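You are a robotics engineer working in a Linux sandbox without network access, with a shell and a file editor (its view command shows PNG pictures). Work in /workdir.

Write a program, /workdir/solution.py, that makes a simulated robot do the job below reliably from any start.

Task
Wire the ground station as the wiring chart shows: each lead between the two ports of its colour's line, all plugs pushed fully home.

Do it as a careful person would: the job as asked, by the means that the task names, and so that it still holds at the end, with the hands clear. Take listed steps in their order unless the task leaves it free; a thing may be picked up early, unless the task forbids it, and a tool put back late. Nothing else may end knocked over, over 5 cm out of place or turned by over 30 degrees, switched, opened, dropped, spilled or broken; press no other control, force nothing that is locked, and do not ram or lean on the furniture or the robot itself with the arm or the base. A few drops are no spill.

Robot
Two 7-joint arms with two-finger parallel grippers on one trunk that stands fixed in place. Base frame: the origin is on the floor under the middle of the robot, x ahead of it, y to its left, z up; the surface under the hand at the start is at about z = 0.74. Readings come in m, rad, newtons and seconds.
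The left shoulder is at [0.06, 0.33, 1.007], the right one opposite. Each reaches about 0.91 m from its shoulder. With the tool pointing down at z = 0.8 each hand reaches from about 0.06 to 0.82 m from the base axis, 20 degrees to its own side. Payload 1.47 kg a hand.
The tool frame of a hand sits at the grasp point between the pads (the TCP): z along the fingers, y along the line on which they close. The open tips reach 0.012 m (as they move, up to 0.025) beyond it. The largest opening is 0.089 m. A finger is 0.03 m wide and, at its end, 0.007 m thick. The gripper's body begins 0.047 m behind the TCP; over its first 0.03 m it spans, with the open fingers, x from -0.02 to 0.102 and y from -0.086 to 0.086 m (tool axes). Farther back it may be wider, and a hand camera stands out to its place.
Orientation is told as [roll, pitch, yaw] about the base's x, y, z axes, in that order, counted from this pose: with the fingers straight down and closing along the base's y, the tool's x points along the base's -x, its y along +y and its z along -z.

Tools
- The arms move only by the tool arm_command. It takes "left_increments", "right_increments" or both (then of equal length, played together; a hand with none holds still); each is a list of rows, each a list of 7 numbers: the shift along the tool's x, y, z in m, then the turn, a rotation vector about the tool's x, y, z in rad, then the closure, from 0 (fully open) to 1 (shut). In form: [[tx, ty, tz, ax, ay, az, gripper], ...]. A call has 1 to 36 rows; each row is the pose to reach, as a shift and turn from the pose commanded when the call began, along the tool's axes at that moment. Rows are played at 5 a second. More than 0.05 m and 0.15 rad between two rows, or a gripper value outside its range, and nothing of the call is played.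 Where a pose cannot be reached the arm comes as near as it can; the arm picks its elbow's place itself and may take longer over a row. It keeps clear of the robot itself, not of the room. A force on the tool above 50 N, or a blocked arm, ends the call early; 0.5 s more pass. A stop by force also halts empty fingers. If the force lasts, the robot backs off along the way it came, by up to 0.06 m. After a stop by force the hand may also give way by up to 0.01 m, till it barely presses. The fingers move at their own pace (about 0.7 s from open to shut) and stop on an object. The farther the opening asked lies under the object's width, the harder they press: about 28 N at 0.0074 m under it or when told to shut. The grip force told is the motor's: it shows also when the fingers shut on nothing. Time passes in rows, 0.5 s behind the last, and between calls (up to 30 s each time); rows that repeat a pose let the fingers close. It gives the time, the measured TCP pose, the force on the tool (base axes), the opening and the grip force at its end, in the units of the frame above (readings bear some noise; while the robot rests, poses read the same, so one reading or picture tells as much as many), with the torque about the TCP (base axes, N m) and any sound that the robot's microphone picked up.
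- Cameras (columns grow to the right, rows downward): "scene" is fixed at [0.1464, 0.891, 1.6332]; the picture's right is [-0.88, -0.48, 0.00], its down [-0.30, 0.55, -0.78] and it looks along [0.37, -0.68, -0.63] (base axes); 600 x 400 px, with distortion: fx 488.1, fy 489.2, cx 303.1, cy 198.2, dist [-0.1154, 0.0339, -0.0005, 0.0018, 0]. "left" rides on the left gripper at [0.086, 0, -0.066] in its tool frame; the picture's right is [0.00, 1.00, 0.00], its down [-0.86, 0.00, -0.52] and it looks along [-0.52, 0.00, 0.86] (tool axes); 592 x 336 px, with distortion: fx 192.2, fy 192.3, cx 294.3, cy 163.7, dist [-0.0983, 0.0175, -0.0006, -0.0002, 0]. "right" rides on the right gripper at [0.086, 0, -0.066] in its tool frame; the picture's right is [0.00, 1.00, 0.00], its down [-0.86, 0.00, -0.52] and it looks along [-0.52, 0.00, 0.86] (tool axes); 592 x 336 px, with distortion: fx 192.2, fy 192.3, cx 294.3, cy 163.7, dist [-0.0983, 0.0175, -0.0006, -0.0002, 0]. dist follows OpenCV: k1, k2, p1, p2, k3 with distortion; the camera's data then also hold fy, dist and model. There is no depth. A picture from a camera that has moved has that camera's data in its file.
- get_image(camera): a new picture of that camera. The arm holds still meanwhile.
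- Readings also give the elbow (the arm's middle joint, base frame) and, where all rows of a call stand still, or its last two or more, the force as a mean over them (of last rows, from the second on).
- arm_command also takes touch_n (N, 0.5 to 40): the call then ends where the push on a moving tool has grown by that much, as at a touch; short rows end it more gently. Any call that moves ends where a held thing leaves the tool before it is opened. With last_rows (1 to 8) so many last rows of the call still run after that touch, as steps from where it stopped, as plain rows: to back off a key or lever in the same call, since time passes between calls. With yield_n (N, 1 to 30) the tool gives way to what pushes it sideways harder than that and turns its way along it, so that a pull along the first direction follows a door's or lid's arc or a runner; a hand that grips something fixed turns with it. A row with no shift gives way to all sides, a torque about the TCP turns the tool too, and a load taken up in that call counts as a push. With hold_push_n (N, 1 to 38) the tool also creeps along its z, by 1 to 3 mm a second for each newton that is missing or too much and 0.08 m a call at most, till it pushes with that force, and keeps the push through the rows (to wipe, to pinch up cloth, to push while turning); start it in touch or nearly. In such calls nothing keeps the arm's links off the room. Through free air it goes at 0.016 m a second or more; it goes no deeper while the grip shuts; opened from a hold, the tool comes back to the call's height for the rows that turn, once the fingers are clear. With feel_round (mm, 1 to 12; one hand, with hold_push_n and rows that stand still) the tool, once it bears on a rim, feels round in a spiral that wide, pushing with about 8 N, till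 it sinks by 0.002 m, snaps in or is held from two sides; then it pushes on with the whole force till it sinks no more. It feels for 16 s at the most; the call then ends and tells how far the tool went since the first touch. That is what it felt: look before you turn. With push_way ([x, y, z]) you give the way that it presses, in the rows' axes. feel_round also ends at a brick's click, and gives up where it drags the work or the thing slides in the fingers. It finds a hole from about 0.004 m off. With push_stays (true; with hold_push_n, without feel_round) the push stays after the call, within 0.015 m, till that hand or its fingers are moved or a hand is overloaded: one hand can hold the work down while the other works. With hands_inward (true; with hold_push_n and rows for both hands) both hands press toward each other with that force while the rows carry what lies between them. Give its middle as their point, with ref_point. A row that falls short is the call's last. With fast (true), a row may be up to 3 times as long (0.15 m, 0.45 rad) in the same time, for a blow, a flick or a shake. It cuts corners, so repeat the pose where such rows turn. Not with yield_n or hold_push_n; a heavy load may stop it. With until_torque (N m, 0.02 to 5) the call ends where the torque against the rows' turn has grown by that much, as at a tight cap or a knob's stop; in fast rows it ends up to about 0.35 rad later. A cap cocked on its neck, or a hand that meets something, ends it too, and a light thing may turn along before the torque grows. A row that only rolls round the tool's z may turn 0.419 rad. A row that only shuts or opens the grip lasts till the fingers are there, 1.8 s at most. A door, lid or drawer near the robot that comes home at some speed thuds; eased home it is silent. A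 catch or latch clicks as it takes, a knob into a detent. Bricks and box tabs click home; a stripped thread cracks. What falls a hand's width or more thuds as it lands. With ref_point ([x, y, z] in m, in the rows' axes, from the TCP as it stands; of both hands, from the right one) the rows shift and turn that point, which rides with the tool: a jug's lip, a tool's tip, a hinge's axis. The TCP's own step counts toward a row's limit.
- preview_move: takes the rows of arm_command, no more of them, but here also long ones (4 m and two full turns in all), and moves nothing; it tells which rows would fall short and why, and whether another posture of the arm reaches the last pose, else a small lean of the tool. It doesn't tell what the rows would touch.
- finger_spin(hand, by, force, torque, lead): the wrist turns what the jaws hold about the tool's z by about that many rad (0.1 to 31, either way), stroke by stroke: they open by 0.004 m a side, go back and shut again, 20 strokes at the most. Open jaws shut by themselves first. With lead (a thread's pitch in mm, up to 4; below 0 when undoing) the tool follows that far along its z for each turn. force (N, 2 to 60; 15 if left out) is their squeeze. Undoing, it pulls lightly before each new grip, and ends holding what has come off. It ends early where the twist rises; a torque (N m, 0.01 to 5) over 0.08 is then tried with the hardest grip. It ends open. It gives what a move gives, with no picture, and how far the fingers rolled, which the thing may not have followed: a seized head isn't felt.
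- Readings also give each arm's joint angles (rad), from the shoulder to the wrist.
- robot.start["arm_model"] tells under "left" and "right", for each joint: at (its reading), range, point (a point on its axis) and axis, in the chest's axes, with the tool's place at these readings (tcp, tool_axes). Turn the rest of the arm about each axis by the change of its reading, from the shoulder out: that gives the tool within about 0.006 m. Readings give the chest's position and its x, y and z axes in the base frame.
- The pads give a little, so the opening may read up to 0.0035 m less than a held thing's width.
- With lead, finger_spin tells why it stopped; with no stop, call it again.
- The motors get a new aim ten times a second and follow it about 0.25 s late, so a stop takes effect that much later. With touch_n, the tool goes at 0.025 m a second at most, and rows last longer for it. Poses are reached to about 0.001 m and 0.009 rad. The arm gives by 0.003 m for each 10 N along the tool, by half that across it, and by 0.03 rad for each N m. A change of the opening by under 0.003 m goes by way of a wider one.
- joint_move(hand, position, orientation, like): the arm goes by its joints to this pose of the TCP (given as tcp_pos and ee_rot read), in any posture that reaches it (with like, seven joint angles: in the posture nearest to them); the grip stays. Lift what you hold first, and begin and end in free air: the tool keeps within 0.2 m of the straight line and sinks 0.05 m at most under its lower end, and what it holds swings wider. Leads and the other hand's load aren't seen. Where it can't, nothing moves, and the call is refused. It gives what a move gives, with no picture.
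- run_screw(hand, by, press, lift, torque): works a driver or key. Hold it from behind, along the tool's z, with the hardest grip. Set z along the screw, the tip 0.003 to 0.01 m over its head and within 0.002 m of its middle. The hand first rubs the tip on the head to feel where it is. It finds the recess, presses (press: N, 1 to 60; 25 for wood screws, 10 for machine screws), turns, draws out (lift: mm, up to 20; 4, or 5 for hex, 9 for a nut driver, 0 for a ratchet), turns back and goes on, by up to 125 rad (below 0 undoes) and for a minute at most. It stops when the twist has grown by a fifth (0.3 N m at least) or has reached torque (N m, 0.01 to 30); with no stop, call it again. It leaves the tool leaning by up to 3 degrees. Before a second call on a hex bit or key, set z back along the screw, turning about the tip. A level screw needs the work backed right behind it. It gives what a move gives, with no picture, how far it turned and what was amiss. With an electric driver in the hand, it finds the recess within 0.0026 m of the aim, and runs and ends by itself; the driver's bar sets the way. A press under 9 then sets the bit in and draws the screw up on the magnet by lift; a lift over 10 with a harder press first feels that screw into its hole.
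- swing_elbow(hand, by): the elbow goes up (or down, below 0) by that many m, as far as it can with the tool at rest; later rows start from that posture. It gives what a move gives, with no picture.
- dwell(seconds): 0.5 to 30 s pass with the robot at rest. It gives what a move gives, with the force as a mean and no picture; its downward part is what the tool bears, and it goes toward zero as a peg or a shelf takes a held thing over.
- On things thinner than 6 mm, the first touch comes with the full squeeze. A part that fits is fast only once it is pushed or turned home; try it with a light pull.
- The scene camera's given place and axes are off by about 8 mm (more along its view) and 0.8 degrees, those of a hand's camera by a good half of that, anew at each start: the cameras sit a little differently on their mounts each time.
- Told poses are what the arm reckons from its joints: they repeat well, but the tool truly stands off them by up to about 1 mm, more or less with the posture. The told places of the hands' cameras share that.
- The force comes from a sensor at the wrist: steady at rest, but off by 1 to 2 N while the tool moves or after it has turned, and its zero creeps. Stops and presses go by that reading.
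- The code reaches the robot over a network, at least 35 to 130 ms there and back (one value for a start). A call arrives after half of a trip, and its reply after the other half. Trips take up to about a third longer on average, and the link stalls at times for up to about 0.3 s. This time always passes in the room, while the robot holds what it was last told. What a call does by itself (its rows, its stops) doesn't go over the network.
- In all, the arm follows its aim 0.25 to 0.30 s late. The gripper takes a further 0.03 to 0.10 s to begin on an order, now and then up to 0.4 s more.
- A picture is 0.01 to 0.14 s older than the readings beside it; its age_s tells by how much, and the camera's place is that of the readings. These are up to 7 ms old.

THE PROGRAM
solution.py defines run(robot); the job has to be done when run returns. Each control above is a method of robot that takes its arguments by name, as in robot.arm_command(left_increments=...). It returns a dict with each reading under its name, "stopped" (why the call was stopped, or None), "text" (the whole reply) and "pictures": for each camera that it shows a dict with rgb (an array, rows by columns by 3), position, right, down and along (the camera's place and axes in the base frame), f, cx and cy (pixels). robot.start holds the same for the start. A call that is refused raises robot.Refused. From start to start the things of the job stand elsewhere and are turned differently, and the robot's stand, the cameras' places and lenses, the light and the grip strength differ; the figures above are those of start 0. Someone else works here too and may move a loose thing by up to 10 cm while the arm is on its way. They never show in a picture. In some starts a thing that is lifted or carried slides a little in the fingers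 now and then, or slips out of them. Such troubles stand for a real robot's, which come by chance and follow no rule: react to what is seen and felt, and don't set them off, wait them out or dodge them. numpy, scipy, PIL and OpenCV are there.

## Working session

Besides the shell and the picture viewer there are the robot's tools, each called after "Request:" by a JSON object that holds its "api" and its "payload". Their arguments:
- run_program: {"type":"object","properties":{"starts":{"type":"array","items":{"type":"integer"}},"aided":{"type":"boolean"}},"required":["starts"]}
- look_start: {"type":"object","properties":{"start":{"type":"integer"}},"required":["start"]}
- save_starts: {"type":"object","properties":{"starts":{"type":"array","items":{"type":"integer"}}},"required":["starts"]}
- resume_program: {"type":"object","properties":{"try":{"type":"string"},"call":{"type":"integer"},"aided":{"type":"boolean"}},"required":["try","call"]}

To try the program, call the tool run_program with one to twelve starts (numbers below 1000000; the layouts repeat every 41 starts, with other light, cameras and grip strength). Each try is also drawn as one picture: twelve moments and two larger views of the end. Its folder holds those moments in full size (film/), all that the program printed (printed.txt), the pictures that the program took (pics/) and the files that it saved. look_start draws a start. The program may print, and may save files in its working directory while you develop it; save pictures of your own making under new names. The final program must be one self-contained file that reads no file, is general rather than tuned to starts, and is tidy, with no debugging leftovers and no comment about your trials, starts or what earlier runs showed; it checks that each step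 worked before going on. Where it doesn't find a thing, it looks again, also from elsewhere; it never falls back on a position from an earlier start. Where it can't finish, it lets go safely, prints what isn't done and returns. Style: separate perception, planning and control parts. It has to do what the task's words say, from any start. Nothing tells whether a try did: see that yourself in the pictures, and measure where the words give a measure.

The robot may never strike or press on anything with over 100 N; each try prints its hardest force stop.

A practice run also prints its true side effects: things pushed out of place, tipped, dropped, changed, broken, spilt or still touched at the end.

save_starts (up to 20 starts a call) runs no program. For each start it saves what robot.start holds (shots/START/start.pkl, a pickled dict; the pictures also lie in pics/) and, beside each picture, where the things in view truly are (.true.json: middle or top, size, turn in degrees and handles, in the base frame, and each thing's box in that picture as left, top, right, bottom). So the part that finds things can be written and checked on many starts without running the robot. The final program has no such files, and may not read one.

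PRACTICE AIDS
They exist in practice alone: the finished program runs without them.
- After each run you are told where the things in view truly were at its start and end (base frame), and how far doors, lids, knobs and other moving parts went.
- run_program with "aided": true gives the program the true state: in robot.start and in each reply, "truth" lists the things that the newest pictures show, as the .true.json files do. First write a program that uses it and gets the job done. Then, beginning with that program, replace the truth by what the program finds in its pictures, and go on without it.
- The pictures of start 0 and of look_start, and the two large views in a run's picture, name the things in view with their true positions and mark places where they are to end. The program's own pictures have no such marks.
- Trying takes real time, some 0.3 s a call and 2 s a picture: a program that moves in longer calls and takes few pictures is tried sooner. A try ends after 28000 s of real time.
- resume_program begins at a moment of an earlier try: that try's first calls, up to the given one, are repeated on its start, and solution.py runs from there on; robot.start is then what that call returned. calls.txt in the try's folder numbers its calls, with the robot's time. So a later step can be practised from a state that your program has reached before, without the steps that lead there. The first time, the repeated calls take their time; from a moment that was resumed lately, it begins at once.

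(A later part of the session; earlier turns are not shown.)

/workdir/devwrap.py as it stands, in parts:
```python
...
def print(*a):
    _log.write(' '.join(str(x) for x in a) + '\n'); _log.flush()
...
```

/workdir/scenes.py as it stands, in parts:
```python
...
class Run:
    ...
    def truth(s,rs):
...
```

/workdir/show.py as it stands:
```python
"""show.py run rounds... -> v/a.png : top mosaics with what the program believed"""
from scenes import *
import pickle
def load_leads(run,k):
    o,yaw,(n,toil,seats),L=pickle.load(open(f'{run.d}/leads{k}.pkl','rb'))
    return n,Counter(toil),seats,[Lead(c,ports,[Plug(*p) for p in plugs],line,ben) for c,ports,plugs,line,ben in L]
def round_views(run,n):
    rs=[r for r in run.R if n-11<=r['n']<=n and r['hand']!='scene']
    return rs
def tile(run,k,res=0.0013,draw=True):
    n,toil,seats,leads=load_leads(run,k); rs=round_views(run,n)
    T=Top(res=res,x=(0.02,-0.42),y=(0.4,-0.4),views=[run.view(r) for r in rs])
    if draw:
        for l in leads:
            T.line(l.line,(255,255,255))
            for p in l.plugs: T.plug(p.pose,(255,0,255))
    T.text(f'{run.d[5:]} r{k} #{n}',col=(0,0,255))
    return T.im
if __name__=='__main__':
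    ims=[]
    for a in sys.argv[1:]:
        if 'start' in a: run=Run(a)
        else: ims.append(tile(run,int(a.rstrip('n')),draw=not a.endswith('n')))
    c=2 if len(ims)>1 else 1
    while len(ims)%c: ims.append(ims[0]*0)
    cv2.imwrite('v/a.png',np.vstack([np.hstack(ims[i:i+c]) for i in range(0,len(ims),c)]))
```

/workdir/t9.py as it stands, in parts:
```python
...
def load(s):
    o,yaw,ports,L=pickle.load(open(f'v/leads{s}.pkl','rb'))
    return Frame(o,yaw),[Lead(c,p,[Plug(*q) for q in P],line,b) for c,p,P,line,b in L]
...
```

View /workdir/v/a.png

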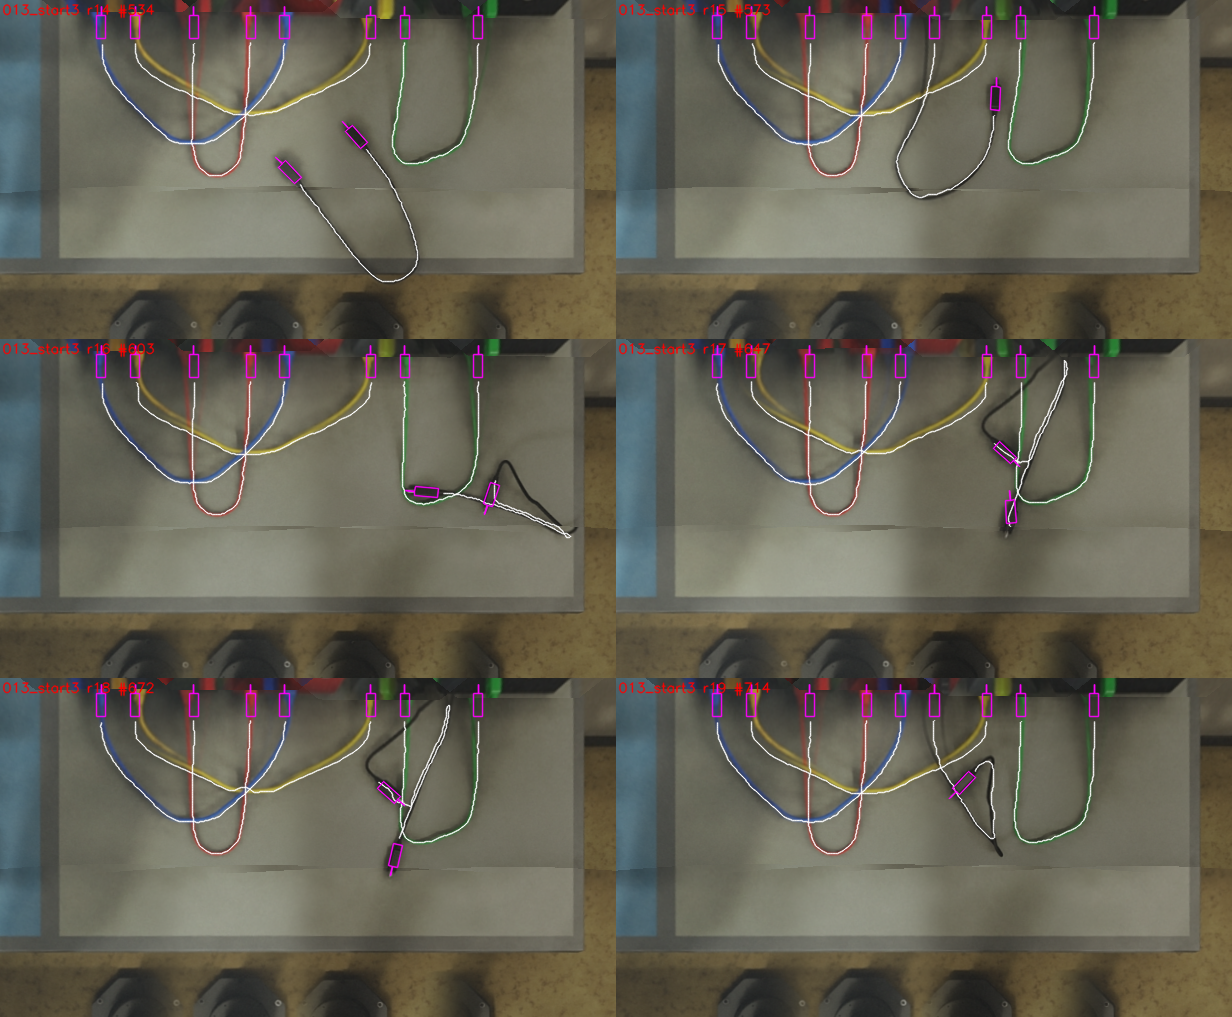

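```bash
cd /workdir; for s in 0 4 2; do echo == $s; grep -B14 -A6 '^Setback' runs/013_start$s/log.txt | grep -v candidate | cut -c1-260; done
```

```text
== 0
  #356 joi t=500.3 real=722 l [0.4001,0.2203,1.0004] [-0.005,0.0,0.004] F[0.7,0.7,-0.1] w0.0229 e1.27 {'hand': 'left', 'position': [0.4, 0.22, 1.0], 'orientation': [0, 0, 0], 'like': [1.3, -0.6, -0.8, 2.3, -0.4, 1.3, -2.4]}   
  #357 preview left_ every row is in reach
SHIFT green left [-0.3156  0.2797  0.0255  1.5749  0.      0.    ] 0.0 [-0.315 -0.26   0.     0.4    0.     0.   ]
  #358 arm t=504.2 real=724 l [0.3196,0.2925,0.8356] [0.002,-0.007,1.569] F[0.0,0.7,-0.4] w0.0229 e1.27    
  #359 image left [0.3196 0.2057 0.9006]
CONFIRM green 0.7209302325581395 1.0000001230547504
  #360 arm t=505.7 real=726 l [0.3196,0.2924,0.7825] [0.004,-0.007,1.569] F[-0.3,0.9,-0.3] w0.0229 e1.30    
  #361 arm t=508.3 real=728 l [0.3201,0.2927,0.7654] [0.0,-0.005,1.569] F[0.0,0.2,1.0] w0.0229 e1.30 {'touch_n': 3}  stopped in row 10 (left hand): the force on the tool changed by as much as was asked; the commanded pose now l 
  #362 arm t=509.1 real=729 l [0.3201,0.2928,0.7663] [0.0,-0.005,1.569] F[0.1,-0.2,0.1] w0.0229 e1.30    
  #363 arm t=510.6 real=731 l [0.3201,0.2928,0.7664] [0.0,-0.005,1.569] F[0.0,-0.2,0.0] w0.0027 e1.30    
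  #364 arm t=515.6 real=739 l [0.4719,0.2894,1.0555] [0.002,-0.005,1.569] F[-0.1,0.0,-0.3] w0.0023 e1.30    
  #365 image scene [0.1464 0.891  1.6332]
  #366 arm t=521.0 real=749 l [0.4741,-0.1825,1.012] [-0.004,-0.007,1.964] F[0.0,-0.3,0.0] w0.0023 e1.18    
  #367 arm t=525.0 real=757 l [0.3232,-0.2443,0.7782] [-0.004,-0.005,1.963] F[-0.2,0.0,0.1] w0.0023 e1.18    
Setback: the left hand fell short.
  #368 arm t=526.2 real=759 l [0.3231,-0.2445,0.7905] [-0.004,-0.007,1.964] F[-0.6,-0.1,-0.1] w0.0023 e1.18    
  #369 arm t=527.8 real=762 l [0.323,-0.2448,0.7724] [-0.003,-0.005,1.963] F[-0.3,0.2,0.1] w0.0023 e1.18 {'touch_n': 3}   
  #370 arm t=529.3 real=764 l [0.3229,-0.2447,0.7725] [-0.003,-0.005,1.963] F[0.1,0.2,0.1] w0.0225 e1.18    
  #371 arm t=530.5 real=764 l [0.3235,-0.2443,0.8226] [-0.003,-0.005,1.963] F[0.1,0.0,0.2] w0.0225 e1.19    
  #372 arm t=532.3 real=766 l [0.3235,-0.2439,0.9912] [-0.003,-0.005,1.963] F[-0.2,-0.2,0.4] w0.0225 e1.22    
  #373 joi t=535.8 real=768 l [0.4001,0.22,0.9998] [-0.002,0.0,0.003] F[0.9,-0.2,0.6] w0.0225 e1.27 {'hand': 'left', 'position': [0.4, 0.22, 1.0], 'orientation': [0, 0, 0], 'like': [1.3, -0.6, -0.8, 2.3, -0.4, 1.3, -2.4]}   
== 4
  #648 arm t=857.9 real=1428 l [0.4867,0.2995,0.8617] [0.004,-0.421,-0.408] F[-0.9,1.2,-0.9] w0.0229 e1.26    
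  #649 image left [0.3889 0.3417 0.8861]
  #650 arm t=859.8 real=1431 l [0.4309,0.1713,0.8604] [0.002,-0.421,-0.408] F[-0.8,1.3,-0.9] w0.0229 e1.29    
  #651 image left [0.3332 0.2132 0.8852]
  #652 arm t=861.6 real=1433 l [0.3993,0.2609,0.8212] [0.004,-0.421,-0.408] F[-0.8,1.1,-0.8] w0.0229 e1.28    
  #653 image left [0.3016 0.3028 0.8456]
CLOSE blue [-0.1536  0.1858  0.0056 -0.4126  0.0018 -0.0015] 0.79 [-0.1533  0.1855  0.005  -0.4039 -0.0294  0.0011] 0.75
  #654 arm t=863.9 real=1436 l [0.4185,0.2522,0.7882] [0.008,-0.417,-0.407] F[-0.7,1.3,-0.9] w0.0229 e1.30    
  #655 arm t=866.2 real=1439 l [0.4188,0.2521,0.7694] [0.009,-0.414,-0.407] F[-0.2,0.0,0.1] w0.0229 e1.29 {'touch_n': 3}   
  #656 arm t=867.6 real=1441 l [0.4187,0.2525,0.7693] [0.002,-0.421,-0.403] F[-0.3,0.0,0.0] w0.0121 e1.29    
  #657 image left [0.3209 0.2938 0.7939]
INHAND blue left gripped [0.1 1.1 -0.2][0.1 -1.0] 
held [657, 'blue', 'gripped', [-0.0036594570717199677, -0.0, 0.02687354995796174], 0.421]
  #658 arm t=868.7 real=1445 l [0.4192,0.2528,0.7906] [0.005,-0.424,-0.403] F[-0.2,0.1,0.3] w0.0121 e1.30    left hand out of reach, approached as far as the arm can: row 2 (row 2: the arm can't take that pose from this posture; short by 0.013 m and 0.0 rad)
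Setback: the left hand fell short.
  #659 arm t=870.7 real=1449 l [0.3892,0.2528,0.7898] [0.002,-0.422,-0.403] F[-0.2,0.1,0.0] w0.0121 e1.30    
  #660 arm t=872.2 real=1452 l [0.3889,0.2524,0.7717] [0.002,-0.422,-0.403] F[-0.1,-0.1,-0.1] w0.0121 e1.30 {'touch_n': 3}   
  #661 arm t=873.4 real=1453 l [0.3897,0.2528,0.7716] [0.002,-0.421,-0.403] F[-0.1,-0.2,-0.1] w0.0229 e1.30    
  #662 arm t=875.5 real=1456 l [0.3817,0.2561,0.8211] [-0.005,-0.428,-0.4] F[0.0,-0.2,-0.2] w0.0229 e1.30    
  #663 arm t=877.9 real=1458 l [0.3823,0.258,0.9913] [0.0,-0.424,-0.403] F[0.1,-0.3,-0.3] w0.0229 e1.28    
  #664 joi t=881.4 real=1461 l [0.4006,0.2204,1.0003] [0.002,-0.003,0.004] F[2.2,0.1,0.5] w0.0229 e1.27 {'hand': 'left', 'position': [0.4, 0.22, 1.0], 'orientation': [0, 0, 0], 'like': [1.3, -0.6, -0.8, 2.3, -0.4, 1.3, -2.4]}   
== 2
ROUND 17 667 red[0, 1]0/0.39<yel yellow[0, 1]0/0.39 green[0, 1]0/0.39 blue[0, 1]0/0.39<yel<red black[]2/0.40
AGENDA 2.05 black:(-0.340,-0.12,0.4) black:seat0
  #668 arm t=926.4 real=1390 l [0.4249,0.069,0.9895] [-0.003,-0.1,0.0] F[0.1,0.0,0.3] w0.0227 e1.30 r [0.425,-0.2892,0.9899] [0.004,-0.103,0.0] F[0.1,-0.7,0.4] w0.0227 e1.24    
  #669 joi t=928.2 real=1392 l [0.3299,0.5201,1.0498] [-0.007,0.0,0.0] F[0.5,0.0,0.0] w0.0227 e1.16 {'hand': 'left', 'position': [0.33, 0.52, 1.05], 'orientation': [0, 0, 0], 'like': [1.3, -0.6, -0.8, 2.3, -0.4, 1.3, -2.4]}   
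  #670 joi t=929.3 real=1393 r [0.3997,-0.2194,1.0001] [-0.005,0.002,0.0] F[0.0,-0.4,1.1] w0.0227 e1.27 {'hand': 'right', 'position': [0.4, -0.22, 1.0], 'orientation': [0, 0, 0], 'like': [1.3, -0.6, -0.8, 2.3, -0.4, 1.3, -2.4]}   
  #671 preview right every row is in reach
SHIFT black right [-0.3552  0.2404  0.0255 -1.6582  0.      0.    ] 0.0 [-0.34 -0.12  0.    0.4   0.    0.  ]
  #672 arm t=933.3 real=1396 r [0.1796,0.2508,0.8367] [0.002,0.002,-1.654] F[1.4,-0.7,0.9] w0.0227 e1.23    
  #673 image right [0.1862 0.3368 0.9038]
CONFIRM black 0.6190476190476191 1.0000000855861566
  #674 arm t=934.7 real=1399 r [0.1801,0.2517,0.7842] [0.002,0.002,-1.654] F[0.9,-0.8,1.1] w0.0227 e1.21    
  #675 arm t=936.9 real=1400 r [0.1799,0.2514,0.7696] [0.002,0.002,-1.653] F[0.2,0.1,-0.1] w0.0227 e1.20 {'touch_n': 3}   right hand out of reach, approached as far as the arm can: row 8 (row 8: the arm would meet the robot's body; short by 0.003 m and 0.0 rad
Setback: a finger came down on something.
  #676 arm t=938.9 real=1402 r [0.1796,0.2506,0.9894] [0.002,0.004,-1.653] F[0.2,0.1,-0.1] w0.0227 e1.25    
  #677 joi t=942.2 real=1405 r [0.3996,-0.22,0.9999] [-0.003,0.002,0.0] F[-0.7,0.6,-0.4] w0.0227 e1.27 {'hand': 'right', 'position': [0.4, -0.22, 1.0], 'orientation': [0, 0, 0], 'like': [1.3, -0.6, -0.8, 2.3, -0.4, 1.3, -2.4]}   
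  #678 joi t=944.4 real=1407 l [0.3997,0.221,1.0005] [0.002,0.0,0.002] F[0.1,0.0,-0.1] w0.0227 e1.27 {'hand': 'left', 'position': [0.4, 0.22, 1.0], 'orientation': [0, 0, 0], 'like': [1.3, -0.6, -0.8, 2.3, -0.4, 1.3, -2.4]}   
  #679 arm t=947.0 real=1409 l [0.4255,0.2804,0.9193] [0.0,-0.101,-0.002] F[0.3,-0.1,0.5] w0.0227 e1.27 r [0.425,-0.0791,0.9207] [0.004,-0.099,0.002] F[-1.3,0.1,-0.6] w0.0227 e1.30    
  #680 image left [0.3331 0.2802 0.9761]
  #681 image right [ 0.3322 -0.0792  0.9784]
```

```bash
cd /workdir; python3 show.py 013_start2 1 2 3 5 6 7; awk '/^ROUND 1 /,/^ROUND 2 /' runs/013_start2/log.txt | grep -E 'preview|joi|AGENDA' | cut -c1-200 | sed -e "s/{'hand.*like/like/" | head -40; python3 - <<'EOF'
import json
for l in map(json.loads,open('/workdir/runs/013_start4/truth.jsonl')):
    if l['n'] in (646,648,650,652,656,658): print(l['n'],l.get('left_joint angles'))
import pickle,glob
s=pickle.load(open(sorted(glob.glob('/workdir/shots/*/start.pkl'))[0],'rb'))
print([j['range'] for j in s['arm_model']['left']['joints']] if 'joints' in s['arm_model']['left'] else s['arm_model']['left'])
EOF
```

```text
AGENDA 10.36 blue:(-0.315,0.12,0.0) green:(-0.340,-0.26,0.0) blue:seat1 black:(-0.340,0.24,0.0) red:seat0 yellow:(-0.315,-0.08,0.0) yellow:seat1 green:seat0 black:(-0.340,-0.12,0.4) black:seat0
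  #71 joi t=91.1 real=147 l [0.3294,0.5205,1.05] [-0.002,-0.005,0.0] F[-0.3,0.5,0.2] w0.023 e1.16 like': [1.3, -0.6, -0.8, 2
  #72 joi t=92.2 real=148 r [0.4002,-0.2197,1.0001] [-0.002,-0.002,-0.003] F[-0.3,0.1,-0.5] w0.0227 e1.27 like': [1.3, -0.6,
  #73 preview right right hand would fall short: row 8 (row 8: the arm is stretched; short by 0.016 m and 0.052 rad; another posture of the arm reaches the last pose)
  #74 preview right right hand would fall short: row 3, 4, 5, 6, 7, 8, 9, 10, 11, 12, 13, 14, 15, 16, 17 (row 3: joint 2, 7 at its end (1 is at the shoulder); short by 0.037 m and 0.506 rad; another p
  #75 joi t=98.8 real=157 r [0.4002,-0.3495,0.9999] [0.0,-0.004,-0.002] F[-0.4,0.2,-0.3] w0.0227 e1.25 like': [-1.3, -0.4, 1
  #76 preview right right hand would fall short: row 1, 2, 3, 4, 7, 8, 9, 10, 11, 12, 13, 14 (row 1: the arm would meet the robot's body; short by 0.018 m and 0.035 rad; another posture of the arm rea
  #77 preview right right hand would fall short: row 11 (row 11: the arm is stretched; short by 0.018 m and 0.052 rad; another posture of the arm reaches the last pose)
AGENDA 10.61 blue:(-0.340,0.12,0.0) green:(-0.340,-0.26,0.0) blue:seat1 black:(-0.340,0.24,0.0) red:seat0 yellow:(-0.315,-0.08,0.0) yellow:seat1 green:seat0 black:(-0.340,-0.12,0.4) black:seat0
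  #78 joi t=105.9 real=165 r [0.4003,-0.2202,0.9995] [-0.002,0.0,0.0] F[-0.2,-0.2,-0.3] w0.0227 e1.27 like': [1.3, -0.6, -0.
  #79 preview right right hand would fall short: row 8 (row 8: the arm is stretched; short by 0.011 m and 0.035 rad; another posture of the arm reaches the last pose)
  #80 preview right right hand would fall short: row 3, 4, 5, 6, 7, 8, 9, 10, 11, 12, 13, 14, 15, 16, 17 (row 3: joint 2, 7 at its end (1 is at the shoulder); short by 0.036 m and 0.506 rad; another p
  #81 joi t=112.5 real=173 r [0.4002,-0.3502,1.0001] [-0.002,-0.002,0.0] F[-0.2,-0.4,0.0] w0.0227 e1.25 like': [-1.3, -0.4, 
  #82 preview right right hand would fall short: row 1, 2, 3, 4, 7, 8, 9, 10, 11, 12, 13, 14 (row 1: the arm would meet the robot's body; short by 0.02 m and 0.035 rad; another posture of the arm reac
  #83 preview right right hand would fall short: row 11 (row 11: the arm is stretched; short by 0.011 m and 0.035 rad; another posture of the arm reaches the last pose)
AGENDA 10.78 blue:(-0.285,0.12,0.0) green:(-0.340,-0.26,0.0) blue:seat1 black:(-0.340,0.24,0.0) red:seat0 yellow:(-0.315,-0.08,0.0) yellow:seat1 green:seat0 black:(-0.340,-0.12,0.4) black:seat0
  #84 joi t=119.5 real=180 r [0.4003,-0.2203,0.9998] [0.0,0.002,-0.002] F[0.2,0.0,0.2] w0.0227 e1.27 like': [1.3, -0.6, -0.8
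  #85 preview right right hand would fall short: row 8 (row 8: the arm is stretched; short by 0.018 m and 0.052 rad; another posture of the arm reaches the last pose)
  #86 preview right right hand would fall short: row 3, 4, 5, 6, 7, 8, 9, 10, 11, 12, 13, 14, 15, 16, 17 (row 3: joint 2, 7 at its end (1 is at the shoulder); short by 0.036 m and 0.506 rad; another p
  #87 joi t=126.1 real=187 r [0.4001,-0.3498,0.9995] [-0.004,0.003,0.004] F[-0.5,0.0,-0.2] w0.0227 e1.25 like': [-1.3, -0.4,
  #88 preview right right hand would fall short: row 1, 2, 3, 4, 7, 8, 9, 10, 11, 12, 13, 14 (row 1: the arm would meet the robot's body; short by 0.02 m and 0.035 rad; another posture of the arm reac
  #89 preview right right hand would fall short: row 11 (row 11: the arm is stretched; short by 0.02 m and 0.07 rad; another posture of the arm reaches the last pose)
AGENDA 11.62 blue:(-0.340,0.20,-0.4) green:(-0.340,-0.26,0.0) blue:seat1 black:(-0.340,0.24,0.0) red:seat0 yellow:(-0.315,-0.08,0.0) yellow:seat1 green:seat0 black:(-0.340,-0.12,0.4) black:seat0
  #90 joi t=133.0 real=195 r [0.4005,-0.2201,1.0001] [-0.002,0.004,-0.002] F[-0.2,0.0,0.0] w0.0227 e1.27 like': [1.3, -0.6, 
  #91 preview right every row is in reach
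  #107 joi t=166.2 real=258 r [0.3997,-0.2206,1.0002] [0.0,0.003,-0.002] F[-1.0,0.7,-0.5] w0.023 e1.27 like': [1.3, -0.6, -0
  #108 joi t=167.6 real=260 l [0.3994,0.219,0.9993] [0.007,-0.002,-0.002] F[-0.4,-0.3,-0.3] w0.023 e1.27 like': [1.3, -0.6, -0
646 [1.257, -0.599, -0.775, 2.321, -0.419, 1.297, -2.449]
648 [1.318, -0.557, -1.431, 2.623, -0.995, 0.384, -2.845]
650 [1.337, -0.384, -1.087, 2.726, -1.005, 0.307, -2.414]
652 [1.066, -0.438, -1.229, 2.88, -1.29, 0.183, -2.501]
656 [2.892, -0.108, -2.864, 2.908, -0.44, -0.29, -3.077]
658 [2.628, -0.035, -2.73, 2.834, -1.063, -0.209, -2.56]
{'at': [1.17845, -0.32428, -0.65397, 2.04221, -0.19914, 1.36432, -2.54923], 'range': [[-3.05433, 3.05433], [-2.02458, 2.05949], [-3.05433, 3.05433], [-0.05236, 3.15905], [-3.05433, 3.05433], [-1.65806, 3.10669], [-3.05433, 3.05433]], 'point': [[0.06, 0.33, 0.0], [0.06, 0.33, 0.0], [0.0243, 0.4163, 0.2777], [0.0689, 0.392, 0.291], [0.3687, 0.2091, 0.2951], [0.3687, 0.2091, 0.2951], [0.4317, 0.1667, 0.198]], 'axis': [[0.0, 0.0, -1.0], [0.924, 0.3823, 0.0], [0.1218, -0.2945, -0.9479], [0.5129, 0.8363, -0.1939], [-0.8124, 0.5458, 0.2052], [0.5576, 0.8301, -0.0003], [0.0003, 0.0001, 1.0]], 'slides': [False, False, False, False, False, False, False], 'tcp': [0.4317, 0.1667, 0.0483], 'tool_axes': [[-1.0, -0.0009, 0.0003], [-0.0009, 1.0, -0.0001], [-0.0003, -0.0001, -1.0]]}
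```

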